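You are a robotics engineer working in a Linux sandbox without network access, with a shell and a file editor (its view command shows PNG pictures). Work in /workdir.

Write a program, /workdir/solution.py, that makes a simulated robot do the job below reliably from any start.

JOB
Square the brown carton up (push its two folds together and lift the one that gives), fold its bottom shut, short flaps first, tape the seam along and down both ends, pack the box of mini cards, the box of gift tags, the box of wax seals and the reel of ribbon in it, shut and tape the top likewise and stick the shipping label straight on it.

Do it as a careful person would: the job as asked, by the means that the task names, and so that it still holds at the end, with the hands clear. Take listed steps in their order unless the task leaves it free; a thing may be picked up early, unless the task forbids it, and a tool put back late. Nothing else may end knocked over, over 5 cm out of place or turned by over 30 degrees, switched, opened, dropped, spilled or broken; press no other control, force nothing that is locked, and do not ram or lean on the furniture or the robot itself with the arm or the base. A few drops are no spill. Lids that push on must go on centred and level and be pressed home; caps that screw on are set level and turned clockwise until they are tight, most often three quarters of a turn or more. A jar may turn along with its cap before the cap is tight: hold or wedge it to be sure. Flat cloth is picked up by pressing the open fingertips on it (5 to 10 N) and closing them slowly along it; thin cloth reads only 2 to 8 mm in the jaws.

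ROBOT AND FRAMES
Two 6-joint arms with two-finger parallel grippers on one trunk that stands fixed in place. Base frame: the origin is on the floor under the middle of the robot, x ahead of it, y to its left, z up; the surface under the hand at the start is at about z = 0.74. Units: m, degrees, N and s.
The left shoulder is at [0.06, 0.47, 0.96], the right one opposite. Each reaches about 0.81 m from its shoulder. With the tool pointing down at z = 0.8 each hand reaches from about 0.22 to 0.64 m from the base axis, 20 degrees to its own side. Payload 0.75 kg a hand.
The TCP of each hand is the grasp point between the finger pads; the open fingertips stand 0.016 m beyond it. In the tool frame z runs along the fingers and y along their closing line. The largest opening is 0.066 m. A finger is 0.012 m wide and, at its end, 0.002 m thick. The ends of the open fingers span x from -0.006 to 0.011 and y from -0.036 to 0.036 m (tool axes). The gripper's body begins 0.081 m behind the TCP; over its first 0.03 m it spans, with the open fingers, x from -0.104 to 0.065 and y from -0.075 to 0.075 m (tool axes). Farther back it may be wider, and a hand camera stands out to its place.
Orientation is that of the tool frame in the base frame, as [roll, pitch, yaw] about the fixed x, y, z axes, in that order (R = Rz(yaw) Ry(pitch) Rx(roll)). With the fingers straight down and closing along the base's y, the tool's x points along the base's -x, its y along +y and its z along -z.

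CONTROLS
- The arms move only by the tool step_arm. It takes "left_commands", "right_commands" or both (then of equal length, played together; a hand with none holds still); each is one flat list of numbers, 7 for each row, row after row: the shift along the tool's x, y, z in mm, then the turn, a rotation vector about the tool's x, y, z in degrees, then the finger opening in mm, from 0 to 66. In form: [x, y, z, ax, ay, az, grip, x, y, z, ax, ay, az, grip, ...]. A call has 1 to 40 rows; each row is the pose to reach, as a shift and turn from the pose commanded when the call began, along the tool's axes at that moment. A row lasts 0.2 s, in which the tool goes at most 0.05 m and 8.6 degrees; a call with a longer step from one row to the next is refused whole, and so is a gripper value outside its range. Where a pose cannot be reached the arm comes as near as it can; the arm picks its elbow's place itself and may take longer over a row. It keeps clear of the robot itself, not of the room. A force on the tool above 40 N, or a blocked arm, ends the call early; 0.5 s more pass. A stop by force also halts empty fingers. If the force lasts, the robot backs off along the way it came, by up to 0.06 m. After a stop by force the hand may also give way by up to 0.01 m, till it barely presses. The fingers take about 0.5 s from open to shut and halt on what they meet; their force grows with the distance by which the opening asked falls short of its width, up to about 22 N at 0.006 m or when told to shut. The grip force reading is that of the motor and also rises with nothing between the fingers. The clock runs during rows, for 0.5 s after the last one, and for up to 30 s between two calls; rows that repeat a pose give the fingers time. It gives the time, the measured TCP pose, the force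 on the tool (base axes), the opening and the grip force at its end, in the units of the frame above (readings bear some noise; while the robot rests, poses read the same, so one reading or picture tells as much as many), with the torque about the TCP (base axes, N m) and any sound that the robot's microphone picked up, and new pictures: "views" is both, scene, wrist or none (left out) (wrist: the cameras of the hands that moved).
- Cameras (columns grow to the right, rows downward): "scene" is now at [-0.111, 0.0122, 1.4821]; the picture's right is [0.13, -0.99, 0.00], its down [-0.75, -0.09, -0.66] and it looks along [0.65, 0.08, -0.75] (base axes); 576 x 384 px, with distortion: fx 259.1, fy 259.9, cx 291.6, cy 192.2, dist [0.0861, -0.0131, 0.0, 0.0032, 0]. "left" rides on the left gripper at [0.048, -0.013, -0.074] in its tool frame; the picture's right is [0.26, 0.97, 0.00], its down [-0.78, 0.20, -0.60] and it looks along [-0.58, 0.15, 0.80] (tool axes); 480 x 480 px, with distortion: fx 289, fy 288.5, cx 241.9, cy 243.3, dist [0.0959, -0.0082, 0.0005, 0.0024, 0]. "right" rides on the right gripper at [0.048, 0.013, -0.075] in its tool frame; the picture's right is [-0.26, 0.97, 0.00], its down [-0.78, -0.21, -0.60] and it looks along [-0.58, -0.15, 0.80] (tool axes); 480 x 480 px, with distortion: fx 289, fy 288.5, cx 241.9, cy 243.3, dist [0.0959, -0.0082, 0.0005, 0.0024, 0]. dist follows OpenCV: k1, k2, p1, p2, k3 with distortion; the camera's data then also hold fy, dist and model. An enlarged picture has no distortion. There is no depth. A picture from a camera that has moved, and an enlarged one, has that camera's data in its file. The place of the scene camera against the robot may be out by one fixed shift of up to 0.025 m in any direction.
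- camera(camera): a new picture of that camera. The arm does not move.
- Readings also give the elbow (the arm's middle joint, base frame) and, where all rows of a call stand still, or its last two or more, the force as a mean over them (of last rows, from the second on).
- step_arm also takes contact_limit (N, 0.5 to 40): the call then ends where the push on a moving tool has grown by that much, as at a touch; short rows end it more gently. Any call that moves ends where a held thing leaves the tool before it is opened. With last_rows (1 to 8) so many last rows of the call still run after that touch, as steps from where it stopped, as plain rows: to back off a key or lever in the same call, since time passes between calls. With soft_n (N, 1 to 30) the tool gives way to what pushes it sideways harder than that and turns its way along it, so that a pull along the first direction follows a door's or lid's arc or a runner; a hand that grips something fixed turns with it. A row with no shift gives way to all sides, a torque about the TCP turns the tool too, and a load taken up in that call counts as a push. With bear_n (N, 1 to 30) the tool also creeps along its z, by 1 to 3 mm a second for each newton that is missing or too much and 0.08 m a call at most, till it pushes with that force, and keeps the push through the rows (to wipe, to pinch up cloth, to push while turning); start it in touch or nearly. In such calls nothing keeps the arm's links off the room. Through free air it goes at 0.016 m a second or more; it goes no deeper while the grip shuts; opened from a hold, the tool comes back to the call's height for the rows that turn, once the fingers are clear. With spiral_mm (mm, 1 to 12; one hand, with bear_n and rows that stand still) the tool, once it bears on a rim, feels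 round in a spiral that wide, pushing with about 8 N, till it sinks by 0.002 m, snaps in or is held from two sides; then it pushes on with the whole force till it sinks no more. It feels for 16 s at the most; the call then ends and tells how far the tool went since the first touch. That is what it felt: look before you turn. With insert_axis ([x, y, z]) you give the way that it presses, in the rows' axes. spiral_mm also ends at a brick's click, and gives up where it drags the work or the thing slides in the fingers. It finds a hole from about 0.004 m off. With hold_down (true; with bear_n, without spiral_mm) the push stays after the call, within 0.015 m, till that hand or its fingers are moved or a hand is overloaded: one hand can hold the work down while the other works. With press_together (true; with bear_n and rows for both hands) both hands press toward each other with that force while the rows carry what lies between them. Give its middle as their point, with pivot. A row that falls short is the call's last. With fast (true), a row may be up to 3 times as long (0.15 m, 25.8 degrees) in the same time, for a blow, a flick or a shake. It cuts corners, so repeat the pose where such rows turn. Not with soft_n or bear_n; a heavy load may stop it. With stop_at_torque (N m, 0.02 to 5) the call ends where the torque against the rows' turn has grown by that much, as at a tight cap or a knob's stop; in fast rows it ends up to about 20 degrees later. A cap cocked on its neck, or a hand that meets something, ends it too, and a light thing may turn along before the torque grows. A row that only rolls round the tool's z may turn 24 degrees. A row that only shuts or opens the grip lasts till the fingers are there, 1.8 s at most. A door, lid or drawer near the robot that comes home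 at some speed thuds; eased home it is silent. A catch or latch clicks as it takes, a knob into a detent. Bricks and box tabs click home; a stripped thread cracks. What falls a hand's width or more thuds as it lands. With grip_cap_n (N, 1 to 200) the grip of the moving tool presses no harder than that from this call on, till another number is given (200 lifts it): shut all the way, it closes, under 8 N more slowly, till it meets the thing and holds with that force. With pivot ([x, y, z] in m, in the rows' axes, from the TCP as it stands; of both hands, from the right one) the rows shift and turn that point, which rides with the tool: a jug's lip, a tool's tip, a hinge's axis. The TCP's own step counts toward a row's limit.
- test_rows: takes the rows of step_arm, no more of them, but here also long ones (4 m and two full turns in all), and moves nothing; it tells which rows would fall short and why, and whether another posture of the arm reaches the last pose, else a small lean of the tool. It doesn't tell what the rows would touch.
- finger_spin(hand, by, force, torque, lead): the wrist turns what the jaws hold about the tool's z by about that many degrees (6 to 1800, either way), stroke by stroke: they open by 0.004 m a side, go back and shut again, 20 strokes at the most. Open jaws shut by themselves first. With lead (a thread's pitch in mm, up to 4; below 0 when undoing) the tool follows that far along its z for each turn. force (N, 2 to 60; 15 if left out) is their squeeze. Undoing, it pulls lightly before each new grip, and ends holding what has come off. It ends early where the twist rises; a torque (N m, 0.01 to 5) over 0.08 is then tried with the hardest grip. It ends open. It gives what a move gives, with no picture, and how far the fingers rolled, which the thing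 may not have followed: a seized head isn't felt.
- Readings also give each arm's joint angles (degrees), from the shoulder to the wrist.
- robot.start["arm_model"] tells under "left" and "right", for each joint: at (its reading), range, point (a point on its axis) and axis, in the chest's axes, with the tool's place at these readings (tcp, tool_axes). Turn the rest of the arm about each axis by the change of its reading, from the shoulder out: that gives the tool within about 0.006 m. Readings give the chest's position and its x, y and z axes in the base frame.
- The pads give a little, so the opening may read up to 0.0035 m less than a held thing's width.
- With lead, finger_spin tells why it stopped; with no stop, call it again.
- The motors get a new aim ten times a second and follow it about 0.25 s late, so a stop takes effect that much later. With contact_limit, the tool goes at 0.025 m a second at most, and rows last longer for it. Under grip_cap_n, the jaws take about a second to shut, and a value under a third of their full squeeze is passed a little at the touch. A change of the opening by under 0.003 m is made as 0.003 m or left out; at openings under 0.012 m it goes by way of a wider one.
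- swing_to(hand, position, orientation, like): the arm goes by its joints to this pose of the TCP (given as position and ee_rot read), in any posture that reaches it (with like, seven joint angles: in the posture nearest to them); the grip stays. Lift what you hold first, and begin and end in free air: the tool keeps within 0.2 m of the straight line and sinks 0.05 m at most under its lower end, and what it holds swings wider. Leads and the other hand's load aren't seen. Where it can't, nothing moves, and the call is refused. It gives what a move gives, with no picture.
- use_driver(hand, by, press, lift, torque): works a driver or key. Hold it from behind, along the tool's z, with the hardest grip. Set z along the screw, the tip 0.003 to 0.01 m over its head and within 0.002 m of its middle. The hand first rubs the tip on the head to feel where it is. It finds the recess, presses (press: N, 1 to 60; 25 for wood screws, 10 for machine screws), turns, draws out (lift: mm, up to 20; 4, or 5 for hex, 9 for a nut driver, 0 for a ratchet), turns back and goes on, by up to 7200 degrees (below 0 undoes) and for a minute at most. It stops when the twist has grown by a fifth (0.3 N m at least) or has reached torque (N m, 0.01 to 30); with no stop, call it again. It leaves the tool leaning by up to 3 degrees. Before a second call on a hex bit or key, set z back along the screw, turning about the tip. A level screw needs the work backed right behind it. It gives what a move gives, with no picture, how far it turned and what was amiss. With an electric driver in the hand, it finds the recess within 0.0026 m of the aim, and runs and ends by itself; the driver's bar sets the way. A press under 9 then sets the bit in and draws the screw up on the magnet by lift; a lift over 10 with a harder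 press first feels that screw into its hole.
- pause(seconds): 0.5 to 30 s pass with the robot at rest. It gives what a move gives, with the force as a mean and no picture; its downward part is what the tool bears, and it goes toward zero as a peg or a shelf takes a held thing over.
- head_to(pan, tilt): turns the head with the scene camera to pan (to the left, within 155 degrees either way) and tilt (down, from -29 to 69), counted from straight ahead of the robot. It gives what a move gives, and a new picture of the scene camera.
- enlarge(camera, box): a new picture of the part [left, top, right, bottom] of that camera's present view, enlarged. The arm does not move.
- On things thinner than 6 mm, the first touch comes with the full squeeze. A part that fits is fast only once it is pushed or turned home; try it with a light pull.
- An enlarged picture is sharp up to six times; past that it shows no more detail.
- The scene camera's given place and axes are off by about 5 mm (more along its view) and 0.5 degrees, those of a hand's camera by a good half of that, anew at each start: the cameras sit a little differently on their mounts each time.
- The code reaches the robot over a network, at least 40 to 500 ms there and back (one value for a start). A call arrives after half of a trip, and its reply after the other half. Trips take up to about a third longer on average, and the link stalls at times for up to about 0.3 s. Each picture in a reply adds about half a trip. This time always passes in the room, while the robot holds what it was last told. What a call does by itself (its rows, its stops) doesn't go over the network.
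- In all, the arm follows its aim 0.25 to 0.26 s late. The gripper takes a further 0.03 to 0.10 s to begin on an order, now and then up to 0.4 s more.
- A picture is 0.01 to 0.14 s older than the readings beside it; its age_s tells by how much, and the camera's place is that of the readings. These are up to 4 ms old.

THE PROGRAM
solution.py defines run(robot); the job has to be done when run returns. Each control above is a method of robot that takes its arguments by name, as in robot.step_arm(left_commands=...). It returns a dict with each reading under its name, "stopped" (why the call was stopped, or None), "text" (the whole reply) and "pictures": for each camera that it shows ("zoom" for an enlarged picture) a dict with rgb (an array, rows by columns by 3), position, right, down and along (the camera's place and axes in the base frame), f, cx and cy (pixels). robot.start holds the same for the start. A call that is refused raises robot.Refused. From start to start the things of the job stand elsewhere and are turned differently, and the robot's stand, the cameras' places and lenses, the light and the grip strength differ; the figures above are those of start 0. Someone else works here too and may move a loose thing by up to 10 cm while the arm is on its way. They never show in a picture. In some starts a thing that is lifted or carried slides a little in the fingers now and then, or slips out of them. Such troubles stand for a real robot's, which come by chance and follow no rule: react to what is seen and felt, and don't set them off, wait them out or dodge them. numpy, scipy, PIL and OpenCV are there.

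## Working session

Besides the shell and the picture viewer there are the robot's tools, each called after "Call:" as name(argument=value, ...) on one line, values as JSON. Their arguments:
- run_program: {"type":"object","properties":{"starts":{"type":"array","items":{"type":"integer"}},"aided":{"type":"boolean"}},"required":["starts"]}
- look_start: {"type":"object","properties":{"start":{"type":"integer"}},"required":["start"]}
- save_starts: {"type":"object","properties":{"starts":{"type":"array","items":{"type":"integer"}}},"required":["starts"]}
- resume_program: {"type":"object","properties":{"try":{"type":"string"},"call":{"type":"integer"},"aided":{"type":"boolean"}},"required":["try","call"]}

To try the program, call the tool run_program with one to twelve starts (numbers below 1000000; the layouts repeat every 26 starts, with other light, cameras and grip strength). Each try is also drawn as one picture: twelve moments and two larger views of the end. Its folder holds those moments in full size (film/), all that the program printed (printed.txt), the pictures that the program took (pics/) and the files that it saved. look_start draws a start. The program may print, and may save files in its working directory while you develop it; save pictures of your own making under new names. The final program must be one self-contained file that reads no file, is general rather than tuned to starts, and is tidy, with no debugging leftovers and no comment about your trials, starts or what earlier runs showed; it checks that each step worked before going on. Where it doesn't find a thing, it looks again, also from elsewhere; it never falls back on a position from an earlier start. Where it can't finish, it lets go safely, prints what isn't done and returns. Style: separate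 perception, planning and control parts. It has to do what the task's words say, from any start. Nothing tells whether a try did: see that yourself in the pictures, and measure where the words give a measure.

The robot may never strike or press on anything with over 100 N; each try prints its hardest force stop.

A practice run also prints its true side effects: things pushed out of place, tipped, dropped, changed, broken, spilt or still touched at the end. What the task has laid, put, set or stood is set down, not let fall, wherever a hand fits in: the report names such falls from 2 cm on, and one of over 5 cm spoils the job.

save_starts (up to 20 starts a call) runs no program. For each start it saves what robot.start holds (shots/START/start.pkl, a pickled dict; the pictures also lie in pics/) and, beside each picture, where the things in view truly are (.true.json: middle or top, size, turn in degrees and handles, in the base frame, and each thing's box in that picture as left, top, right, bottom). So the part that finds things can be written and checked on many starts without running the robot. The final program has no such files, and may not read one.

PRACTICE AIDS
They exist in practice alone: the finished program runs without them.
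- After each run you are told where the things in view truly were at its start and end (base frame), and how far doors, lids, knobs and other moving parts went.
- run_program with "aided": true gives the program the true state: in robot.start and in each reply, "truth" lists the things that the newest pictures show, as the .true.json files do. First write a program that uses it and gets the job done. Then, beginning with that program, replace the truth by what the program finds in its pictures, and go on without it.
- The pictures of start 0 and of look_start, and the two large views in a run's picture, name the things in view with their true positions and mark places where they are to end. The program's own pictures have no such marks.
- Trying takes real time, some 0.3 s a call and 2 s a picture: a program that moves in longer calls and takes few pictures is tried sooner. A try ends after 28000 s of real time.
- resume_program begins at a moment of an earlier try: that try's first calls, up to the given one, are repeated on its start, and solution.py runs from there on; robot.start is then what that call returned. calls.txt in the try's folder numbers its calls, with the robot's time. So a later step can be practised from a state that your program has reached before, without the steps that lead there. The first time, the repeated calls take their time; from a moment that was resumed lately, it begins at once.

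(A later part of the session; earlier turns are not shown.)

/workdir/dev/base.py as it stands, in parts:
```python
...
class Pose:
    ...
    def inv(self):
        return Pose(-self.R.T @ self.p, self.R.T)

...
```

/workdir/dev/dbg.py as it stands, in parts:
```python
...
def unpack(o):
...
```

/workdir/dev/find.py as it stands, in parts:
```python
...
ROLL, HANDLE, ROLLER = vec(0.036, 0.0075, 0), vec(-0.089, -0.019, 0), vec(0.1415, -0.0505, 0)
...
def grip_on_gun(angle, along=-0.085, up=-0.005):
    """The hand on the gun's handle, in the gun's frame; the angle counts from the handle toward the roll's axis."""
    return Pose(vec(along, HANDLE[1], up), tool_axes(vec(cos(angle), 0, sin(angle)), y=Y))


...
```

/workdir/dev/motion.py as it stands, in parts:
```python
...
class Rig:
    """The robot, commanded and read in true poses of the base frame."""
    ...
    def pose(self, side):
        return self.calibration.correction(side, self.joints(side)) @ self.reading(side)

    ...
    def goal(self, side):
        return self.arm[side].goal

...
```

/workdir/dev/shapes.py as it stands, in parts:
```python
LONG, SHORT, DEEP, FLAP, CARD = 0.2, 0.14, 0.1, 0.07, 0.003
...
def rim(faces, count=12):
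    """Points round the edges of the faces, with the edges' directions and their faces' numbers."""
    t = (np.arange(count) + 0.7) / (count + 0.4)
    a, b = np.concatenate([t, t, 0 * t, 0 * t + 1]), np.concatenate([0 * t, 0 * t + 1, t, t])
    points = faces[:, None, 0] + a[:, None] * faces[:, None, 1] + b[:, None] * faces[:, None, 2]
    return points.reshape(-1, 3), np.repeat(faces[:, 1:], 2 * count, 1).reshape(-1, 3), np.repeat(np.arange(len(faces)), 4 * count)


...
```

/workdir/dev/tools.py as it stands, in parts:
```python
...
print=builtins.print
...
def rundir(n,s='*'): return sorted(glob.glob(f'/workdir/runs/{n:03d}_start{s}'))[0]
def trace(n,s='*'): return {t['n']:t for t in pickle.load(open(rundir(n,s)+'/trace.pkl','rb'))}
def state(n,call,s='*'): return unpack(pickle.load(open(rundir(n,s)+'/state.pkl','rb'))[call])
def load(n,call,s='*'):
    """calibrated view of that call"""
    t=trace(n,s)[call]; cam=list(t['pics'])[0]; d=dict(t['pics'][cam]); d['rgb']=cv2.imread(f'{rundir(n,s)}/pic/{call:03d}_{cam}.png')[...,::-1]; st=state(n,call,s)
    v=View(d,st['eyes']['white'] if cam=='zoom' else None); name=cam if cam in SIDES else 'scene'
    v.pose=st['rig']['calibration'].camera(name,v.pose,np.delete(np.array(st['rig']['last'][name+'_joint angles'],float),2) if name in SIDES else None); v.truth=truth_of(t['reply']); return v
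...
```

View /workdir/out/m.png

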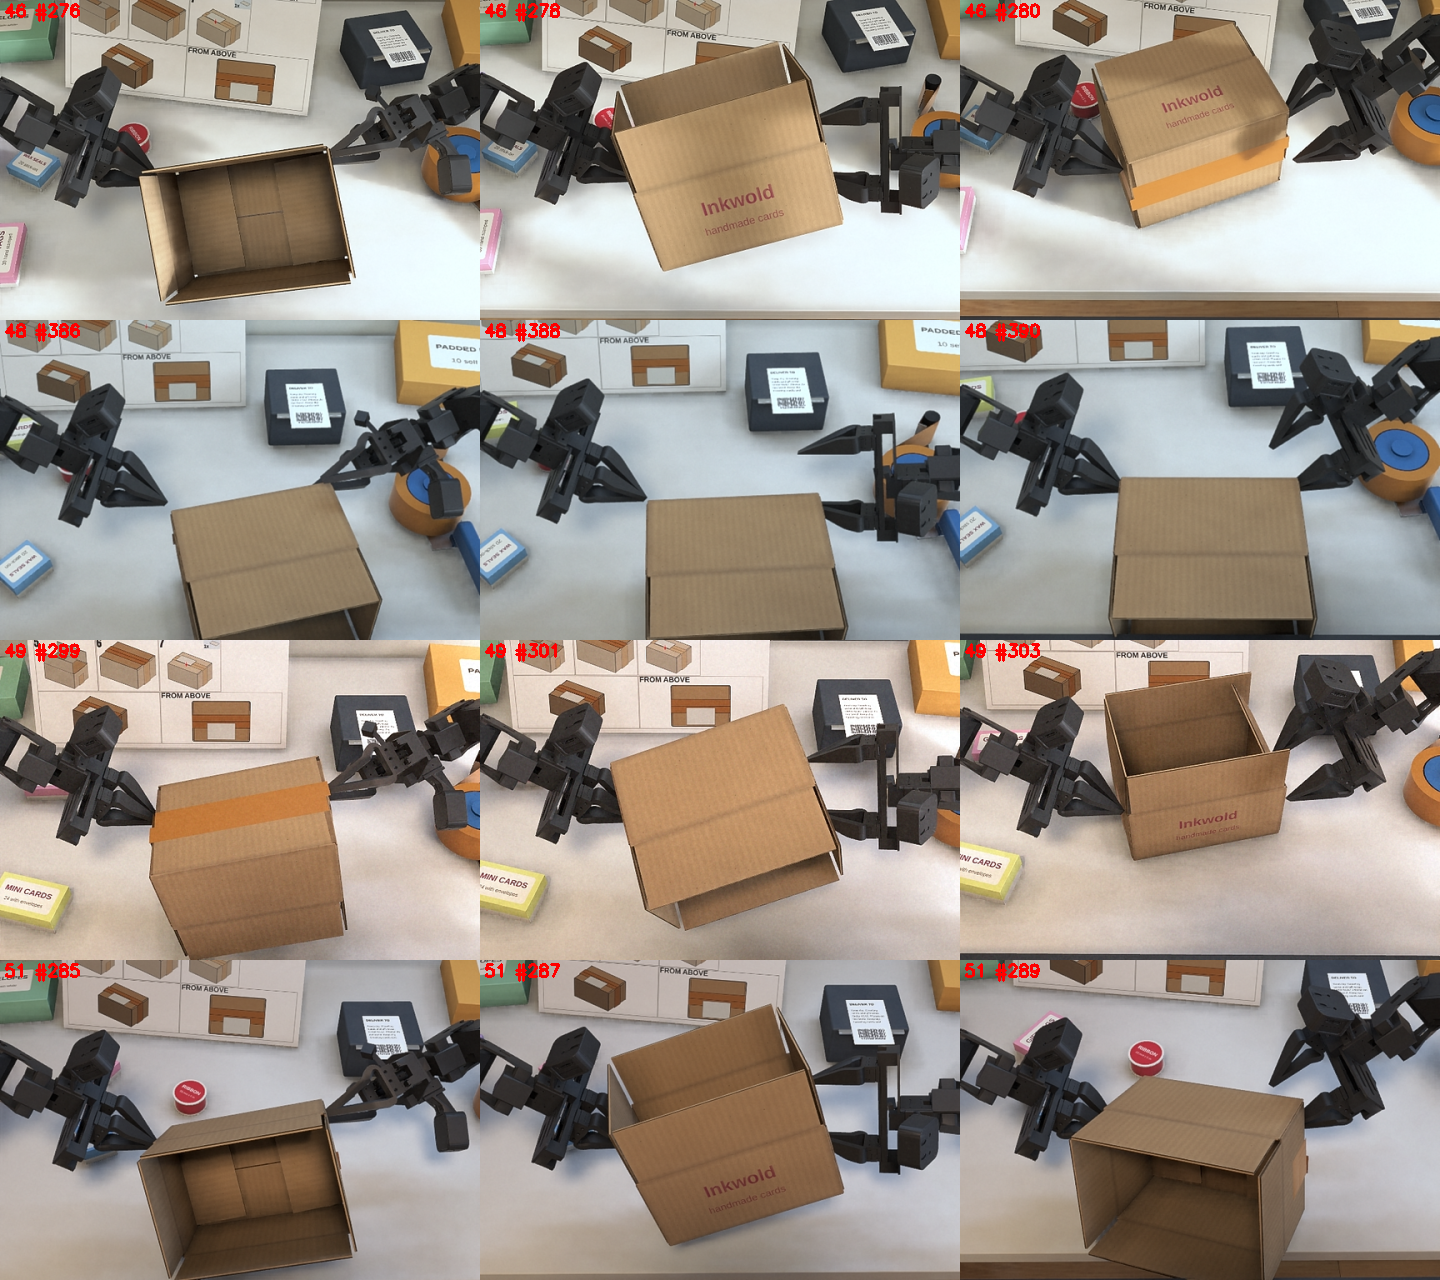

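```bash
cd /workdir; sed -n '/^=== tape /,/TROUBLE/p' runs/090_start54/log.txt | cut -c1-260 | head -50; echo; sed -n '/^=== tape2 /,/TROUBLE/p' runs/090_start47/log.txt | cut -c1-260 | head -50
```

```text
=== tape from call 225 t=433.8
#226 standing [0.3548, -0.0356] [-47.8, 91.6, 0.4, 90.8, 0.4, 96.7] 0.79  TRUE 0.359 -0.0393 -48.7 88.3 rb=92.7
#234 standing [0.3524, -0.033] [-47.5, 93.1, 85.8, 92.0, 85.7, 92.0] 0.47  TRUE 0.3565 -0.0392 -49.5 87.2 bb=89.7 fb=90.4 ft=3.2 lb=91.9 rb=92.6
#241 standing [0.3537, -0.0328] [-48.4, 92.0, 90.1, 92.0, 89.9, 92.0] 0.65  TRUE 0.3575 -0.0382 -49.5 87.2 bb=89.7 fb=90.4 lb=91.9 rb=92.6
gun 0.93 [0.4637, -0.3231] 14.7
#254 grip 0.46 [15.4458 -0.0881 -0.0071]
#256 grip 0.7 [45.5956 -0.0882 -0.0116]
#258 grip 0.58 [44.4739 -0.0882 -0.0091]
#264 in 8 kin roller [-96.5, -6.0, -49.5] w 0.0225 F [10.0, -16.0, -12.0] carton [357.5, -38.2] -49.5 bb=89.9 bt=-0.0 fb=90.4 ft=2.0 TRUE roller [-112.9, -2.8, -59.3] beta -0.7 side 0.0 turn -1.5
#270 top kin roller [-77.6, -14.2, -11.8] w 0.0228 F [-17.0, 18.0, 4.0] carton [363.9, -48.2] -47.4 bb=89.9 bt=0.1 fb=90.4 TRUE roller [-111.1, -3.3, -18.9] beta 10.6 side -1.0 turn 0.6
  #274 step_arm stopped=None ['heard: snap']
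#279 down kin roller [96.7, -5.0, -29.4] w 0.0217 F [2.0, 0.0, 1.0] carton [482.3, -117.8] -19.9 bb=90.2 fb=90.1 TRUE roller [-92.7, -103.4, -36.8] beta 69.4 side -7.0 turn -7.6
#283 grip 0.57 [41.02   -0.0959 -0.0086]
#293 standing [0.3559, -0.0276] [-47.3, 90.3, 90.0, 92.0, 90.0, 92.0] 0.11 [0.11, 0.1] TRUE 0.4861 -0.1141 -18.1 92.6 fb=89.8 lb=91.8
#295 standing [0.4803, -0.1078] [-16.9, 89.5, 90.3, 92.0, 90.1, 92.0] 0.64 [0.11, 0.1, 0.64, 0.43] TRUE 0.4861 -0.1141 -18.1 92.6 fb=89.8 lb=91.8
#299 leg 18.0
#300 standing [0.4824, -0.1081] [-16.9, 88.5, 91.1, 92.0, 92.6, 92.0] 0.64  TRUE 0.4861 -0.1141 -18.1 92.6 fb=89.8 lb=91.8
  !! #304 right beyond reach by 0.131
  #304 step_arm stopped=stopped in row 7 (right hand): the force on the tool passed its limit at 40 N (the reading []
#304 TROUBLE an arm was stopped: stopped in row 7 (right hand): the force on the tool passed its limit at 40 N (the readings are from after the stop) ['seal:1817', 'centre:1641', 'carry:1622']

=== tape2 from call 489 t=934.7
#490 standing [0.3397, -0.0059] [-56.9, 86.4, -54.3, 85.0, -57.5, 93.5] 0.8  TRUE n o   t r u t h
#505 standing [0.3626, -0.042] [-48.1, 86.5, -54.3, 85.1, -57.3, 93.3] 0.82  TRUE n o   t r u t h
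#513 standing [0.3641, -0.0397] [-47.6, 88.0, 85.1, 92.0, 84.9, 92.0] 0.52  TRUE 0.368 -0.0381 -47.8 87.6 bb=90.0 bt=90.3 fb=90.0 ft=86.3 lt=91.5 rt=90.0
#522 standing [0.3694, -0.0328] [-43.4, 87.8, 89.8, 92.0, 90.4, 92.0] 0.7  TRUE 0.3735 -0.0303 -43.0 87.6 bb=90.0 bt=90.4 fb=90.0 ft=89.2 lt=91.5 rb=89.7 rt=91.2
gun 0.94 [0.4369, -0.5029] 4.8
#534 grip 0.59 [15.84   -0.0879 -0.0106]
#536 grip 0.75 [43.1118 -0.0875 -0.0162]
#538 grip 0.62 [43.4668 -0.0851 -0.0134]
#544 in 8 kin roller [-94.8, -2.3, -48.3] w 0.0224 F [6.0, -12.0, -5.0] carton [374.5, -31.3] -43.0 bb=90.0 bt=90.4 fb=90.0 ft=89.1 TRUE roller [-112.0, -6.7, -56.8] beta -1.8 side 0.0 turn -4.4
  #545 step_arm stopped=None ['heard: snap, rip']
#551 top kin roller [-85.5, -14.4, -14.7] w 0.0231 F [-15.0, 18.0, -2.0] carton [374.5, -31.3] -43.0 bb=90.0 bt=90.4 fb=90.0 ft=90.4 TRUE roller [-109.6, -9.6, -20.8] beta 11.7 side -0.0 turn -0.2
  #554 step_arm stopped=None ['heard: snap']
#560 down kin roller [90.3, -6.3, -32.0] w 0.0217 F [-3.0, -4.0, 1.0] carton [473.6, -54.6] -15.7 bb=90.0 bt=90.1 fb=90.0 ft=90.4 TRUE roller [-52.6, -114.5, -43.8] beta 68.6 side -5.0 turn -8.2
#564 grip 0.57 [37.6485 -0.0949 -0.0088]
#573 standing [0.3965, -0.0337] [-22.5, 87.0, 45.2, 92.0, 44.8, 91.6] 0.07 [0.06, 0.07] TRUE n o   t r u t h
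#575 standing [0.4693, -0.0567] [-15.6, 88.8, 89.7, 92.0, 90.0, 92.0] 0.64 [0.06, 0.07, 0.64, 0.44] TRUE n o   t r u t h
#579 leg 6.0
#580 standing [0.4687, -0.0584] [-16.4, 87.8, 88.2, 92.0, 90.7, 91.9] 0.69  TRUE n o   t r u t h
  !! #584 right beyond reach by 0.133
  #584 step_arm stopped=stopped in row 7 (right hand): the force on the tool passed its limit at 40 N (the reading []
#584 TROUBLE an arm was stopped: stopped in row 7 (right hand): the force on the tool passed its limit at 40 N (the readings are from after the stop) ['seal:1817', 'centre:1641', 'carry:1622']
```

```bash
cd /workdir; cat dev/dbg.py | sed -n 1,145p; cat exp/w.py
```

```text
import os, json, pickle, builtins, warnings, time, traceback, copyreg, io
warnings.filterwarnings('ignore')
np.set_printoptions(precision=4,suppress=True,linewidth=200)
def print(*a,**k):
    with open('log.txt','a') as f: builtins.print(*a,file=f)
def truth_of(reply):
    return {t['name']: t for t in (reply.get('truth') or [])}
def f3(v): return np.round(np.asarray(v,float),4).tolist()
def mm(v): return np.round(1000*np.asarray(v,float),1).tolist()
def pack(o):
    if callable(o): return None
    if isinstance(o,dict): return {k:pack(v) for k,v in o.items()}
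    if type(o) in (list,tuple): return type(o)(pack(v) for v in o)
    if isinstance(o,View): return {'__c':'View','K':o.K,'dist':o.dist,'pose':pack(o.pose),'shape':o.light.shape}
    if hasattr(o,'__dict__'): return {'__c':type(o).__name__,**pack(o.__dict__)}
    return o.copy() if isinstance(o,np.ndarray) else o
def unpack(o):
    if isinstance(o,dict):
        d={k:unpack(v) for k,v in o.items() if k!='__c'}
        if '__c' not in o: return d
        if o['__c']=='function': return None
        c=globals()[o['__c']]; n=c.__new__(c); n.__dict__.update(d)
        if c is View: n.light=np.zeros(d['shape'],np.float32)
        return n
    return type(o)(unpack(v) for v in o) if type(o) in (list,tuple) else o
class DRig(Rig):
    """Rig with logging, and with its state saved at each call so that tries can be resumed."""
    def __init__(self, robot):
        super().__init__(robot)
        os.makedirs('pic',exist_ok=True); self.trace=[]; self.n=0; self.truth=truth_of(robot.start); self.states={}; self.fresh=self.truth
    def resume(self,run,call):
        S=pickle.load(open(f'/workdir/runs/{run}/state.pkl','rb')); self.states={k:v for k,v in S.items() if k<=call}
        st=unpack(S[call]); self.n=call; self.truth={**st['truth'],**self.truth}
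        self.__dict__.update(st['rig']); self.job.__dict__.update(st['job']); self.job.eyes.__dict__.update(st['eyes'])
    def snap(self):
        J=self.job
        self.states[self.n]=pack(dict(rig={k:getattr(self,k) for k in ('arm','grip','calibration','heard')}|{'last':{k:v for k,v in self.last.items() if k not in('pictures','truth','arm_model')}},truth=self.truth,
            job={k:v for k,v in J.__dict__.items() if k not in('rig','eyes')},eyes={k:v for k,v in J.eyes.__dict__.items() if k!='rig'}))
    def dump(self,say=True):
        self.snap(); pickle.dump(self.states,open('state.pkl','wb')); pickle.dump(self.trace,open('trace.pkl','wb'))
        if self.trace and say: print('wall',round(self.trace[-1]['wall']-self.trace[0]['wall']),'s, sim',self.last['t'],'calls',self.n)
    def call(self,name,**a):
        self.snap()
        try: r=super().call(name,**a)
        except Refusal as e: self.n+=1; print(f'  #{self.n} {name} REFUSED',str(e)[:150]); raise
        self.n+=1
        self.truth.update(truth_of(r))
        extra=[l for l in r['text'].split('\n') if not l.startswith(('left_','right_','chest','head pan','t:'))]
        extra=[l[:110] for l in extra if l!='taken' and 'joints allow' not in l and not l.startswith(('stops so far','stopped in'))]
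        self.trace.append(dict(n=self.n,name=name,args=a,reply={k:v for k,v in r.items() if k!='pictures'},wall=time.time()))
        for c,p in (r.get('pictures') or {}).items():
            cv2.imwrite(f'pic/{self.n:03d}_{c}.png',p['rgb'][...,::-1]); self.trace[-1].setdefault('pics',{})[c]={k:v for k,v in p.items() if k!='rgb'}
        if r.get('truth'): self.fresh=truth_of(r)
        extra=[l for l in extra if 'rip' not in l or 'snap' in l]
        if (extra and name!='enlarge') or r.get('stopped'): print(f'  #{self.n} {name} stopped={str(r.get("stopped"))[:90]} {extra}')
        return r
    def play(self,tracks,**o):
        for s,t in tracks.items():
            over=max(norm(reach_of(s,P)) for P,_ in t)-STRETCH
            if over>0.002: print(f'  !! #{self.n+1} {s} beyond reach by {over:.3f}')
        return super().play(tracks,**o)
    def show(self,tag='',sides=('left','right')):
        for s in sides:
            m=self.pose(s); c=self.goal(s)
            print(f'#{self.n} {tag} {s[0]} tip={f3(m@TIP)} err={mm(m@TIP-c@TIP)} rerr={np.round(rotvec(m.R@c.R.T),1).tolist()} w={self.width(s)} gf={self.last[s+"_gripper_force"]} q={self.joints(s).round().astype(int).tolist()}')
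    def parts(self,tag=''):
        T=self.fresh; c=T.get('brown carton',{})
        print(f'#{self.n}',tag,'carton',c.get('centre'),c.get('yaw'),c.get('tilt'),' '.join(f"{''.join(w[0] for w in k[13:].split()[:2]).replace('bb','Bb').replace('bt','Bt')}={t['now']}" for k,t in sorted(T.items()) if 'now' in t and (t['now']>2 or t['now']<-2)))
    def look(self,P,radius,tag=None):
        v=self.job.eyes.close_up(np.asarray(P,float),radius)
        if tag is not None: self.parts(tag)
        return v
def experiment(fn,resume=None):
    def run(robot):
        g=DRig(robot); g.job=World(g)
        if resume: g.resume(*resume)
        try: fn(g,g.job)
        except Exception: import sys; print('FAILED',repr(sys.exc_info()[1])[:200],[f'{f.name}:{f.lineno}' for f in traceback.extract_tb(sys.exc_info()[2])][2:]); g.withdraw()
        finally: g.dump()
    return run
def true_carton(g):
    """frame at the body's centre: x left->right wall, y toward the front wall, z toward the top"""
    T=g.fresh; c=T['brown carton']; F=np.array(c['centre'])
    ax=lambda n: unit(T['brown carton '+n]['axis']) if 'brown carton '+n in T else None
    ez=None
    for n,s in (('left wall',-1),('back wall',-1),('right wall',-1)):
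        if ax(n) is not None: ez=s*ax(n); break
    ex=None
    for n,s in (('back bottom flap',1),('front bottom flap',-1),('back top flap',-1),('front top flap',1)):
        if ax(n) is not None: ex=s*ax(n); break
    if ex is None: ex=heading(c['yaw'])
    ex=unit(ex-ez*(ex@ez)); ey=np.cross(ez,ex)
    w=[T['brown carton '+n]['now'] for n in ('left wall','right wall') if 'brown carton '+n in T] or [180-T['brown carton back wall']['now']]
    a=np.radians(w[0])
    return Pose(F-0.0715*np.sin(a)*ey+0.07*np.cos(a)*ex,np.column_stack([ex,ey,ez])),w[0]
def where():
    import sys; return [f'{f.name}:{f.lineno}' for f in traceback.extract_tb(sys.exc_info()[2])][1:4]
def note(J,tag,x,share,more=''):
    g=J.rig
    try:
        C,w=true_carton(g); T=g.fresh; t=f3(T['brown carton']['centre'][:2] if tag=='lying' else C.p[:2])+[round(yaw_of(C),1),w]
        t+=[f"{k.split()[2][0]}{k.split()[3][0]}={v['now']}" for k,v in sorted(T.items()) if 'flap' in k and abs(v['now'])>2]
    except Exception as e: t='no truth'
    print(f'#{g.n}',tag,f3(x[:2]),np.round(x[2:],1).tolist(),round(share,2),more or '','TRUE',*t)

def true_gun(g,guess):
    t=g.fresh['blue tape gun']; c=np.array(t['centre']); h=np.array(t['handles'][0]); tilt=t.get('tilt') or 0
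    def f(x):
        R=from_rotvec(x)@guess.R
        return np.concatenate([(R@HANDLE-(h-c))/0.0005,[(np.degrees(np.arccos(np.clip(R[2,2],-1,1)))-tilt)/0.4],x/15])
    return Pose(c,from_rotvec(least_squares(f,np.zeros(3)).x)@guess.R)
def gun_note(g,tag,psi=40):
    T=g.pose('right')
    if 'blue tape gun' not in g.fresh: print(f'#{g.n}',tag,'gun not in view'); return
    G=true_gun(g,T@grip_on_gun(psi).inv()); M=G.inv()@T
    print(f'#{g.n}',tag,'tcp in gun',mm(M.p),'psi',round(np.degrees(np.arctan2(M.R[2,2],M.R[0,2])),1),'y',np.round(M.R[:,1],2).tolist(),'roller',f3(G@ROLLER),'w',g.width('right'))
    return G
def tape_note(S,tag,s=0.0,radius=0.19):
    J=S.world; g=J.rig; T=g.pose('right'); G0=T@S.grip.inv(); g.look((J.rim.p+G0.p)/2,radius)
    o=f'#{g.n} {tag} kin roller {mm(J.rim.inv()@(G0@ROLLER)-CARD*Z)} w {g.width("right")} F {(J.rim.R.T@g.force("right")).round(0).tolist()}'
    try:
        C,w=true_carton(g); top=level(*C.p[:2],J.rim.p[2]+CARD,yaw_of(C)); o+=f' carton {mm(C.p[:2])} {yaw_of(C):.1f}'
        o+=' '+' '.join(f"{k.split()[2][0]}{k.split()[3][0]}={v['now']}" for k,v in sorted(g.fresh.items()) if 'flap' in k and k.split()[2] in('front','back'))
        G=top.inv()@true_gun(g,G0); o+=f' TRUE roller {mm(G@ROLLER)} beta {np.degrees(np.arcsin(-G.R[0,0])):.1f} side {np.degrees(np.arcsin(G.R[2,2])):.1f} turn {bearing(G.R[:,2])-90+(90-w)*(-1 if J.upright else 1):.1f}'
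    except Exception as e: o+=' ?'+str(e)
    print(o)
def peek(g,J,s=0.103):
    P=J.rim@vec(s,0,-0.04); R=pointing(58,yaw_of(J.rim)+150,0)
    g.swing('right',camera_on('right',P,R,0.2)); g.call('pause',seconds=0.5); J.eyes.hand('right'); J.park('right')

def goods_note(J):
    g=J.rig
    print(' in rim:',*[f"{n.split()[-1]} {mm(J.rim.inv()@np.array(t['centre'])+0.103*Z)} yaw {wrap(t['yaw']-yaw_of(J.rim),180):.0f} tilt {t.get('tilt')};" for n,t in g.fresh.items() if n in GOODS])

def label_note(J,tag=''):
    g=J.rig; g.look(J.rim.p,0.14)
    t=g.fresh.get('shipping label')
    try:
        C,w=true_carton(g); top=level(*C.p[:2],J.rim.p[2]+CARD,yaw_of(C))
        print(f'#{g.n}',tag,'label in top',mm(top.inv()@np.array(t['centre'])),'yaw',round(wrap(t['yaw']+90-yaw_of(C),180),1),'tilt',t['tilt'],t['foot_top_z'])
    except Exception as e: print(f'#{g.n}',tag,'label: no truth')
def whole(g,J,first=None,last=None):
    names='calibrate square short tape turn pack short2 tape2 label'.split(); steps=[(n,s.run) for n,(_,s) in zip(names,stages(J))]
    for name,step in steps[names.index(first) if first else 0:names.index(last)+1 if last else None]:
        print(f'=== {name} from call {g.n} t={g.last["t"]}'); step(); g.dump(False)
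run=experiment(whole)
```

```bash
cd /workdir; cat > /tmp/climb.py <<'E'
exec(open('/workdir/dev/tools.py').read())
import re,os
for run,ss in ((89,range(36,46)),(90,range(46,56))):
  for s in ss:
    d=rundir(run,s); L=open(d+'/log.txt').read().split('\n'); T=trace(run,s); S=pickle.load(open(d+'/state.pkl','rb'))
    grip=None;start=None
    for l in L:
        m=re.match(r'#(\d+) grip \S+ \[(.*)\]',l)
        if m: grip=[float(v) for v in m.group(2).split()]
        m=re.match(r'#(\d+) in (\d+)',l)
        if m: start=int(m.group(1)); bend=m.group(2); inl=l
        m=re.match(r'#(\d+) top kin',l)
        if m:
            o=f'{s} psi {grip[0]:.0f} b{bend} '
            for n in range(start+1,int(m.group(1))):
                st=unpack(S[n]); r=Rig.__new__(Rig); r.__dict__.update(st['rig']); rim=st['job']['rim']; G=grip_on_gun(*grip)
                p=rim.inv()@(r.pose('right')@G.inv()@ROLLER)-CARD*Z; c=rim.inv()@(r.goal('right')@G.inv()@ROLLER)-CARD*Z
                o+=f'| {1000*c[2]:.0f}:({1000*p[0]:.0f},{1000*p[2]:.0f}) '
            tr=lambda l:(re.search(r'TRUE roller (\[.*?\]) beta (\S+)',l) or [0,'?','?'])
            print(o,' in',tr(inl)[1],' top',tr(l)[1],tr(l)[2],'gf',T[start]['reply']['right_gripper_force'])
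E
python3 /tmp/climb.py
```

```text
Traceback (most recent call last):
  File "/tmp/climb.py", line 20, in <module>
    print(o,' in',tr(inl)[1],' top',tr(l)[1],tr(l)[2],'gf',T[start]['reply']['right_gripper_force'])
                                                           ~~~~~~~~~~~~~~~~~^^^^^^^^^^^^^^^^^^^^^^^
KeyError: 'right_gripper_force'
```

```bash
cd /workdir; sed -i "s/T\[start\]\['reply'\]/T[start-1]['reply']/" /tmp/climb.py; python3 /tmp/climb.py
```

```text
36 psi 42 b8 | -23:(-95,-20) | -5:(-95,-1) | 8:(-90,11) | 14:(-93,19) | -10:(-57,10)   in [-111.2, 4.3, -46.5]  top [-54.3, 3.1, 11.2] 3.6 gf 24.6
37 psi 40 b8 | -23:(-93,-22) | -5:(-92,-3) | 8:(-95,10) | 14:(-92,21) | -10:(-58,14)   in [-110.8, 0.3, -51.3]  top [-52.2, -0.7, 11.2] 3.6 gf 24.9
38 psi 44 b12 | -18:(-80,-14) | -0:(-80,4) | 8:(-95,12) | 14:(-91,20) | -10:(-58,18)   in [-110.7, -0.7, -51.5]  top [-56.5, -10.5, 11.2] 3.5 gf 22.9
41 psi 44 b8 | -23:(-95,-22) | -5:(-95,-5) | 8:(-96,12) | 14:(-92,21) | -10:(-58,14)   in [-112.1, -3.4, -53.7]  top [-54.7, 2.4, 11.2] 3.7 gf 33.4
42 psi 40 b8 | -23:(-99,-18) | -5:(-97,2) | 8:(-90,12) | 14:(-92,19) | -10:(-58,10)   in [-112.2, 3.0, -44.8]  top [-50.5, 3.0, 10.5] 4.5 gf 33.4
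43 psi 44 b12 | -18:(-81,-16) | -0:(-81,2) | 8:(-97,11) | 14:(-95,19) | -10:(-59,19)   in [-112.4, -1.9, -53.8]  top [-56.7, 1.1, 11.5] 3.3 gf 24.3
44 psi 41 b8 | -23:(-93,-23) | -5:(-93,-5) | 8:(-93,8) | 14:(-89,20) | -10:(-55,15)   in [-110.6, 1.7, -54.0]  top [-51.7, 3.1, 11.2] 3.7 gf 25.5
45 psi 42 b12 | -18:(-80,-16) | -0:(-80,2) | 8:(-97,12) | 14:(-93,20) | -10:(-60,18)   in [-111.8, -12.0, -52.8]  top [-54.9, -2.4, 10.5] 4.4 gf 20.5
46 psi 44 b8 | -23:(-96,-22) | -5:(-96,-3) | 8:(-94,11) | 14:(-92,17) | -10:(-59,11)   in [-110.8, -2.7, -49.5]  top [-54.3, 2.8, 10.8] 4.0 gf 33.0
47 psi 43 b8 | -23:(-95,-19) | -5:(-95,-1) | 8:(-94,10) | 14:(-91,23) | -10:(-59,18)   in [-111.9, 1.8, -54.7]  top [-58.9, 5.1, 10.6] 4.6 gf 29.6
47 psi 43 b8 | -23:(-92,-30) | -5:(-92,-13) | 8:(-94,3) | 14:(-94,10) | 20:(-93,15) | -10:(-86,-15)   in [-112.0, -6.7, -56.8]  top [-109.6, -9.6, -20.8] 11.7 gf 30.3
48 psi 40 b8 | -23:(-99,-20) | -5:(-99,-1) | 8:(-98,9) | 14:(-96,22) | -10:(-62,17)   in [-111.8, -0.9, -52.2]  top [-60.1, 4.9, 10.5] 4.9 gf 32.9
49 psi 44 b8 | -23:(-96,-18) | -5:(-96,2) | 8:(-87,12) | 14:(-90,23) | -10:(-57,11)   in [-111.6, -6.7, -46.6]  top [-54.7, -2.9, 10.8] 4.0 gf 33.0
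50 psi 44 b12 | -18:(-83,-15) | -0:(-83,3) | 8:(-96,11) | 14:(-94,18) | -10:(-59,17)   in [-110.3, 2.4, -51.0]  top [-56.3, -0.8, 10.8] 4.0 gf 24.0
51 psi 43 b8 | -23:(-93,-21) | -5:(-93,-2) | 8:(-92,15) | -10:(-53,15)   in [-111.5, 3.1, -52.7]  top [-48.4, 2.1, 11.2] 3.6 gf 25.9
53 psi 42 b8 | -23:(-92,-21) | -5:(-92,-3) | 8:(-93,9) | 14:(-92,18) | -10:(-59,17)   in [-112.9, -8.5, -56.9]  top [-59.3, 2.2, 10.6] 4.5 gf 27.0
54 psi 44 b8 | -23:(-93,-24) | -5:(-93,-4) | 8:(-95,6) | 14:(-94,17) | -10:(-78,-12)   in [-112.9, -2.8, -59.3]  top [-111.1, -3.3, -18.9] 10.6 gf 33.0
55 psi 45 b8 | -23:(-95,-20) | -5:(-96,-2) | 8:(-91,13) | 14:(-93,18) | -10:(-58,13)   in [-111.1, 3.9, -50.0]  top [-52.1, 5.2, 11.2] 3.7 gf 32.4
```

```bash
cd /workdir; sed -n '/^=== tape /,$p' runs/090_start52/log.txt | cut -c1-240 | head -24; echo; sed -n '/^=== tape /,/TROUBLE/p' runs/090_start49/log.txt | cut -c1-240; echo;  sed -n '/^=== turn /,$p' runs/090_start49/log.txt | cut -c1-240 | head -22; echo;  sed -n '/^=== turn /,$p' runs/090_start55/log.txt | cut -c1-240 | head -22
```

```text
=== tape from call 244 t=484.1
#245 standing [0.3565, -0.0483] [-48.2, 91.5, 1.4, 91.4, 0.7, 83.8] 0.65  TRUE 0.3504 -0.0447 -48.2 88.6 rb=92.7
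#253 standing [0.3553, -0.0487] [-47.9, 91.8, 85.5, 92.0, 85.0, 92.0] 0.36  TRUE 0.3475 -0.046 -48.2 87.2 bb=90.4 fb=90.4 ft=3.3 lb=93.3 rb=92.6
#253 TROUBLE the carton is not as it should be ['seal:1818', 'fold_long_flaps:1691', 'see_standing:1304']
#258 standing [0.351, -0.0467] [-47.9, 93.2, 53.3, 89.3, 47.2, 93.4] 0.69  TRUE n o   t r u t h
#273 standing [0.3654, -0.0447] [-48.7, 93.4, 53.5, 89.1, 47.0, 93.5] 0.7  TRUE n o   t r u t h
#280 standing [0.3665, -0.046] [-48.6, 92.2, 85.3, 92.0, 85.0, 92.0] 0.4  TRUE 0.3609 -0.0434 -48.7 87.2 bb=90.4 fb=90.4 ft=2.1 lb=93.3 rb=92.6
#280 TROUBLE the carton is not as it should be ['seal:1818', 'fold_long_flaps:1691', 'see_standing:1304']
#285 standing [0.3642, -0.0434] [-48.4, 93.5, 54.4, 90.2, 49.2, 92.0] 0.75  TRUE n o   t r u t h
#293 standing [0.3652, -0.0453] [-48.6, 92.0, 85.3, 92.0, 85.0, 92.0] 0.4  TRUE 0.3595 -0.042 -48.2 87.2 bb=90.4 fb=90.4 lb=93.2 rb=92.5
#293 TROUBLE the carton is not as it should be ['seal:1818', 'fold_long_flaps:1691', 'see_standing:1304']
#298 standing [0.3614, -0.0444] [-48.0, 93.3, 54.5, 91.1, 50.6, 92.0] 0.73  TRUE n o   t r u t h
#306 standing [0.3633, -0.0452] [-48.1, 92.0, 85.5, 92.0, 85.0, 92.0] 0.39  TRUE 0.3571 -0.0414 -47.8 87.4 bb=90.4 fb=90.4 lb=93.2 rb=92.5
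FAILED Trouble('the carton is not as it should be') ['run:1836', 'persist:1371', 'seal:1818', 'fold_long_flaps:1691', 'see_standing:1304', 'fit_carton:1288']
wall 1178 s, sim 613.0 calls 310

=== tape from call 203 t=404.5
#204 standing [0.3634, -0.038] [-46.1, 92.3, 1.0, 92.6, -0.5, 97.6] 0.82  TRUE 0.36 -0.0351 -46.6 88.7 rb=94.1
#212 standing [0.3633, -0.0366] [-45.7, 93.7, 85.2, 92.0, 85.1, 92.0] 0.4  TRUE 0.3583 -0.0345 -47.0 87.5 bb=90.4 fb=90.4 ft=3.9 lb=92.6 rb=94.1
#212 TROUBLE the carton is not as it should be ['seal:1818', 'fold_long_flaps:1691', 'see_standing:1304']

=== turn from call 289 t=585.1
#290 standing [0.3636, -0.0337] [-46.2, 93.5, 89.8, 92.0, 90.0, 92.0] 0.66  TRUE 0.3603 -0.0305 -47.0 87.6 fb=90.3 rb=94.0
#299 turning carton [0.26, -0.011, 0.889] -85.0 96 Bb=90.4 bw=92.4 fb=90.3 lb=92.3 lw=87.6 rb=93.7 rw=87.6
#301 turning carton [0.333, 0.011, 0.978] -77.0 159 Bb=90.4 bw=92.4 fb=90.3 lb=92.0 lw=87.6 rb=93.0 rw=87.6
#303 turning carton [0.512, 0.025, 0.791] -77.0 90 Bb=90.3 bw=92.4 lb=90.2 lt=2.7 lw=87.6 rb=90.8 rt=26.6 rw=87.6
#310 standing [0.3763, -0.0016] [-42.1, 99.6, 0.1, -0.2, 1.9, 3.0] 0.07  TRUE n o   t r u t h
#312 standing [0.4669, -0.0058] [-45.5, 89.1, 1.3, 0.0, -0.4, -0.1] 0.62 [0.07, 0.62] TRUE n o   t r u t h
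#313 standing [0.467, -0.0056] [-45.5, 89.1, 1.8, 0.0, -0.6, -0.1] 0.6  TRUE n o   t r u t h
  !! #317 right beyond reach by 0.053
  !! #318 right beyond reach by 0.045
  !! #319 right beyond reach by 0.045
  !! #320 right beyond reach by 0.045
  !! #321 right beyond reach by 0.044
  !! #322 right beyond reach by 0.039
#328 standing [0.3805, 0.0087] [-46.7, 89.2, 2.0, -0.0, -0.2, 0.1] 0.63  TRUE n o   t r u t h
#343 standing [0.3522, -0.0026] [-50.5, 89.1, 2.5, -0.0, -0.1, 0.2] 0.62  TRUE n o   t r u t h
#354 standing [0.339, 0.0037] [-52.2, 88.0, 2.2, -0.0, -0.6, 0.7] 0.14 [0.12, 0.14] TRUE 0.3042 0.049 -52.3 87.6
#356 standing [0.3065, 0.0453] [-50.9, 89.2, 2.6, -0.0, 0.3, -1.3] 0.47 [0.12, 0.14, 0.32, 0.47] TRUE 0.3042 0.049 -52.3 87.6
#356 TROUBLE the carton is not as it should be ['<lambda>:1871', 'spread_flaps:1865', 'see_standing:1304']
#357 standing [0.3416, 0.0007] [-51.4, 88.1, 2.1, -0.0, -0.1, 1.3] 0.12  TRUE 0.3042 0.049 -52.3 87.6
#359 standing [0.3065, 0.0453] [-51.0, 89.2, 2.5, -0.0, 0.3, -1.1] 0.53 [0.12, 0.53] TRUE 0.3042 0.049 -52.3 87.6
  #361 step_arm stopped=None ["left hand out of reach, approached as far as the arm can: row 5 (row 5: the arm would meet the robot's body; s"]

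=== turn from call 314 t=628.6
#315 standing [0.356, -0.0368] [-47.7, 92.1, 90.1, 92.0, 89.8, 92.0] 0.7  TRUE 0.3538 -0.0391 -47.8 87.7 fb=90.3 rb=91.8
#324 turning carton [0.261, -0.016, 0.893] -85.0 98 Bb=90.3 bw=92.3 fb=90.3 lb=92.0 lw=87.7 rb=91.4 rw=87.7
#326 turning carton [0.337, 0.004, 0.982] -76.0 162 Bb=90.3 bw=92.3 fb=90.3 lb=91.7 lw=87.7 rb=90.7 rw=87.7
#328 turning carton [0.49, 0.017, 0.791] -75.0 90 Bb=90.3 bw=92.3 lb=90.0 lt=5.8 lw=87.7 rb=90.0 rt=21.6 rw=87.7
#335 standing [0.385, -0.0101] [-44.4, 99.4, 0.1, -2.0, 1.5, 2.2] 0.12  TRUE n o   t r u t h
#337 standing [0.4711, -0.0146] [-54.9, 88.4, -0.3, -0.0, 1.0, 0.1] 0.65 [0.12, 0.65] TRUE n o   t r u t h
#338 standing [0.471, -0.0148] [-54.8, 88.4, -0.4, -6.6, 1.2, 0.1] 0.66  TRUE n o   t r u t h
  !! #342 right beyond reach by 0.018
  !! #343 right beyond reach by 0.010
  !! #344 right beyond reach by 0.010
  !! #345 right beyond reach by 0.010
  !! #346 right beyond reach by 0.010
  !! #347 right beyond reach by 0.008
#353 standing [0.3535, -0.003] [-50.4, 88.2, -0.3, -6.8, 1.1, 0.6] 0.62  TRUE n o   t r u t h
#363 standing [0.3431, 0.0066] [-49.7, 87.4, -0.4, -4.0, 1.1, 7.4] 0.15 [0.14, 0.15] TRUE 0.3035 0.0504 -49.5 87.7
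#365 standing [0.3431, 0.0066] [-49.7, 87.4, -0.4, -4.0, 1.1, 7.4] 0.15 [0.14, 0.15, 0.04, 0.06] TRUE 0.3035 0.0504 -49.5 87.7
#365 TROUBLE the carton is not as it should be ['<lambda>:1871', 'spread_flaps:1865', 'see_standing:1304']
#366 standing [0.3432, 0.0063] [-49.8, 87.8, -0.4, -3.4, 1.1, 6.5] 0.12  TRUE 0.3035 0.0504 -49.5 87.7
#368 standing [0.3036, 0.0529] [-49.4, 88.5, -0.3, -6.8, 1.4, 0.7] 0.48 [0.12, 0.48] TRUE 0.3035 0.0504 -49.5 87.7
#368 TROUBLE the carton is not as it should be ['<lambda>:1871', 'spread_flaps:1854', 'see_standing:1304']
#369 standing [0.3434, 0.0061] [-49.9, 87.8, -0.4, -3.2, 1.0, 6.4] 0.12  TRUE 0.3035 0.0504 -49.5 87.7
```

```bash
cd /workdir; sed -n '/^=== turn /,$p' runs/090_start51/log.txt | cut -c1-260 | head -24; echo; sed -n '/^=== square /,/=== short/p' runs/090_start48/log.txt | grep -v sweep | cut -c1-220 | head -50
```

```text
=== turn from call 274 t=534.0
#275 standing [0.3698, -0.0426] [-44.8, 92.9, 90.1, 92.0, 89.9, 92.0] 0.68  TRUE 0.3696 -0.0407 -45.8 87.2 fb=90.2 rb=92.1
#285 turning carton [0.384, -0.005, 0.9] -88.0 139 Bb=90.3 fb=90.2 lb=90.9 lw=87.3 rb=92.0 rw=87.2
#287 turning carton [0.402, -0.006, 0.872] -80.0 76 Bb=90.3 fb=90.2 lb=90.8 lw=87.3 rb=92.0 rw=87.2
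#289 turning carton [0.347, -0.009, 0.907] -110.0 153 Bb=90.3 bw=92.8 fb=90.2 lb=90.0 lw=87.2 rb=90.0 rw=87.2
#296 standing [0.3482, 0.0] [-46.5, 89.1, -0.1, 0.4, -0.2, 0.2] 0.02  TRUE 0.347 -0.049 -110.6 87.2
#298 standing [0.3466, -0.0524] [-109.7, 88.5, 0.3, 0.0, 1.1, -0.4] 0.6 [0.02, 0.6] TRUE 0.347 -0.049 -110.6 87.2
#299 standing [0.3459, -0.0521] [-110.2, 87.8, -0.4, 0.0, 2.8, -0.4] 0.63  TRUE 0.347 -0.049 -110.6 87.2
#312 standing [0.3639, 0.0085] [-49.9, 88.1, 0.3, 1.5, 2.8, -0.1] 0.79  TRUE n o   t r u t h
#323 standing [0.3629, 0.0102] [-50.4, 88.6, -0.2, -32.0, 2.5, -32.1] 0.77 [0.77, 0.67] TRUE n o   t r u t h
#324 standing [0.3625, 0.0102] [-50.4, 88.7, -0.5, -30.8, 2.8, -31.7] 0.78  TRUE n o   t r u t h
#335 standing [0.3599, 0.0064] [-51.6, 87.7, -54.1, -27.9, -57.7, -32.5] 0.73 [0.73, 0.47] TRUE n o   t r u t h
=== pack from call 335 t=662.3
#336 standing [0.359, 0.0076] [-51.5, 86.8, -54.8, -29.7, -57.7, -30.8] 0.77  TRUE n o   t r u t h
#339 goods [(0.77, [0.2899, 0.4232], -89), (0.88, [0.5993, 0.2352], -33), (0.67, [0.4686, 0.2106], 23), (0.07, [0.5666, 0.2419], 0)]
#339 TROUBLE the reel of ribbon is not to be seen ['<lambda>:1896', 'pack:1882', 'see_goods:1350']
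#340 standing [0.3598, 0.0066] [-51.6, 87.5, -54.3, -27.5, -57.8, -32.2] 0.75  TRUE n o   t r u t h
#343 goods [(0.77, [0.2899, 0.4232], -89), (0.88, [0.5993, 0.2352], -33), (0.67, [0.4686, 0.2106], 23), (0.07, [0.5666, 0.2419], 0)]
#343 TROUBLE the reel of ribbon is not to be seen ['<lambda>:1896', 'pack:1882', 'see_goods:1350']
#344 standing [0.3592, 0.0074] [-51.6, 87.0, -54.4, -29.1, -57.7, -31.2] 0.78  TRUE n o   t r u t h
#347 goods [(0.77, [0.2899, 0.4232], -89), (0.88, [0.5993, 0.2352], -33), (0.67, [0.4686, 0.2106], 23), (0.07, [0.5666, 0.2419], 0)]
#347 TROUBLE the reel of ribbon is not to be seen ['<lambda>:1896', 'pack:1882', 'see_goods:1350']
#348 standing [0.3599, 0.0067] [-51.6, 87.4, -54.1, -27.5, -57.8, -32.2] 0.75  TRUE n o   t r u t h
#351 goods [(0.77, [0.2899, 0.4232], -89), (0.88, [0.5993, 0.2352], -33), (0.67, [0.4686, 0.2106], 23), (0.07, [0.5666, 0.2419], 0)]

=== square from call 58 t=100.9
gun 0.93 [0.4355, -0.2932] 5.1
label 0.69 [0.6151, -0.1149] 2.0
#66 goods [(0.88, [0.5959, 0.3626], -78), (0.92, [0.3486, 0.4179], -17), (0.84, [0.3472, 0.2919], -40), (0.86, [0.4859, 0.2679], 0)]
#66 flat [0.4124, 0.033, -115.8825] -> [0.375, -0.0067, -108.0] ['reel of ribbon']
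#66 carry reel of ribbon left [0.2639, 0.343, 0.7661]
#70 hand reel of ribbon left (330, 2, 0) 0.83 [48.6, -18.1, 0.0] 0.0
#76 goods [(0.88, [0.5959, 0.3626], -78), (0.92, [0.3486, 0.4179], -17), (0.84, [0.3472, 0.2919], -40), (0.84, [0.5372, 0.2526], 0)]
#76 flat [0.4124, 0.033, -115.8791] -> [0.375, -0.0067, -108.0] []
#89 goods [(0.88, [0.5959, 0.3626], -78), (0.92, [0.3486, 0.4179], -17), (0.84, [0.3472, 0.2919], -40), (0.84, [0.5372, 0.2526], 0)]
#89 flat [0.3791, -0.0027, -109.518] -> [0.3791, -0.0027, -109.518] []
#92 lying [0.4023, 0.0635] [-109.6, 2.1] 0.9  TRUE 0.398 0.062 -109.9 2.0
#99 near r tip=[0.3194, -0.1729, 0.744] err=[0.8, 0.3, -0.3] rerr=[-0.0, -0.2, 0.0] w=0.0497 gf=0.1 q=[43, 25, 128, 63, 13, -89]
#100 pushed r tip=[0.3256, -0.1601, 0.7437] err=[0.7, -4.8, -3.6] rerr=[-0.5, 0.4, -0.2] w=0.0497 gf=0.1 q=[44, 26, 125, 51, 14, -76]
#102 lying [0.4122, 0.0787] [-107.8, 12.3] 0.42 [0.42, 0.41, 0.36, 0.31] TRUE 0.404 0.077 -109.3 2.0
#102 TROUBLE the carton is not as it should be ['stand_up:1587', 'square:1571', 'lift_fold:1513']
#107 lying [0.4058, 0.0757] [-110.3, 2.4] 0.93  TRUE n o   t r u t h
gun 0.93 [0.4355, -0.2932] 5.1
label 0.69 [0.6151, -0.1149] 2.0
#115 goods [(0.88, [0.5959, 0.3626], -78), (0.92, [0.3486, 0.4179], -17), (0.84, [0.3472, 0.2919], -40), (0.84, [0.5372, 0.2526], 0)]
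#115 flat [0.3819, 0.01, -110.3075] -> [0.375, -0.0067, -108.0] []
#129 goods [(0.88, [0.5959, 0.3626], -78), (0.92, [0.3486, 0.4179], -17), (0.84, [0.3472, 0.2919], -40), (0.84, [0.5372, 0.2526], 0)]
#129 flat [0.3772, -0.0025, -108.6906] -> [0.3772, -0.0025, -108.6906] []
#132 lying [0.3995, 0.0639] [-108.7, 2.0] 0.91  TRUE 0.395 0.063 -108.6 2.0
#140 near r tip=[0.3198, -0.1732, 0.7436] err=[0.5, 0.7, 0.8] rerr=[-0.2, -0.1, 0.3] w=0.0499 gf=0.8 q=[43, 25, 128, 61, 14, -88]
#141 pushed r tip=[0.3254, -0.1639, 0.7437] err=[0.0, -8.0, -2.1] rerr=[-0.7, 0.5, -0.5] w=0.0497 gf=0.2 q=[44, 26, 125, 52, 15, -77]
#143 lying [0.4049, 0.0742] [-109.1, 16.5] 0.44 [0.43, 0.44, 0.42, 0.36] TRUE 0.403 0.074 -109.3 2.1
#143 TROUBLE the carton is not as it should be ['stand_up:1587', 'square:1571', 'lift_fold:1513']
#148 lying [0.4036, 0.0662] [-109.1, 2.1] 0.93  TRUE n o   t r u t h
gun 0.93 [0.4355, -0.2932] 5.1
label 0.69 [0.6151, -0.1149] 2.0
#156 goods [(0.88, [0.5959, 0.3626], -78), (0.92, [0.3486, 0.4179], -17), (0.84, [0.3472, 0.2919], -40), (0.84, [0.5372, 0.2526], 0)]
#156 flat [0.3809, 0.0, -109.1072] -> [0.3809, 0.0, -109.1072] []
#159 lying [0.4038, 0.0663] [-109.1, 1.8] 0.92  TRUE 0.399 0.065 -109.3 2.0
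#168 near r tip=[0.3199, -0.1719, 0.7443] err=[-1.8, -0.9, -1.1] rerr=[-0.3, 0.3, 0.2] w=0.0497 gf=0.1 q=[43, 25, 127, 58, 14, -85]
#169 pushed r tip=[0.3264, -0.1602, 0.7438] err=[-1.6, -7.2, -4.5] rerr=[-0.6, 0.7, -0.5] w=0.0497 gf=0.1 q=[44, 26, 124, 50, 15, -75]
#171 lying [0.4134, 0.0784] [-107.5, 12.2] 0.42 [0.42, 0.4, 0.4, 0.31] TRUE 0.406 0.077 -108.6 2.1
#171 TROUBLE the carton is not as it should be ['stand_up:1587', 'square:1571', 'lift_fold:1513']
#176 lying [0.4072, 0.0749] [-109.2, 2.2] 0.94  TRUE n o   t r u t h
gun 0.93 [0.4355, -0.2932] 5.1
label 0.69 [0.6151, -0.1149] 2.0
#184 goods [(0.88, [0.5959, 0.3626], -78), (0.92, [0.3486, 0.4179], -17), (0.84, [0.3472, 0.2919], -40), (0.84, [0.5372, 0.2526], 0)]
#184 flat [0.3846, 0.0089, -109.1941] -> [0.375, -0.0067, -108.0] []
#197 goods [(0.88, [0.5959, 0.3626], -78), (0.92, [0.3486, 0.4179], -17), (0.84, [0.3472, 0.2919], -40), (0.84, [0.5372, 0.2526], 0)]
#197 flat [0.3781, -0.0029, -109.0702] -> [0.3781, -0.0029, -109.0702] []
#200 lying [0.401, 0.0633] [-109.1, 1.9] 0.91  TRUE 0.396 0.062 -109.3 2.0
#209 near r tip=[0.3186, -0.1721, 0.7444] err=[-0.4, 1.8, 0.5] rerr=[0.2, -0.1, 0.3] w=0.0499 gf=0.1 q=[43, 25, 128, 63, 14, -90]
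#210 pushed r tip=[0.326, -0.1638, 0.7437] err=[0.8, -7.8, -3.1] rerr=[-0.2, 0.4, -0.4] w=0.0499 gf=0.1 q=[43, 26, 125, 55, 14, -80]
#212 lying [0.4064, 0.0691] [-109.3, 35.4] 0.92 [0.91, 0.92, 0.92, 0.92] TRUE 0.401 0.068 -109.3 36.5
#217 lying [0.4071, 0.0698] [-109.0, 64.4] 0.77 [0.77, 0.76] TRUE 0.402 0.067 -109.2 65.8
```

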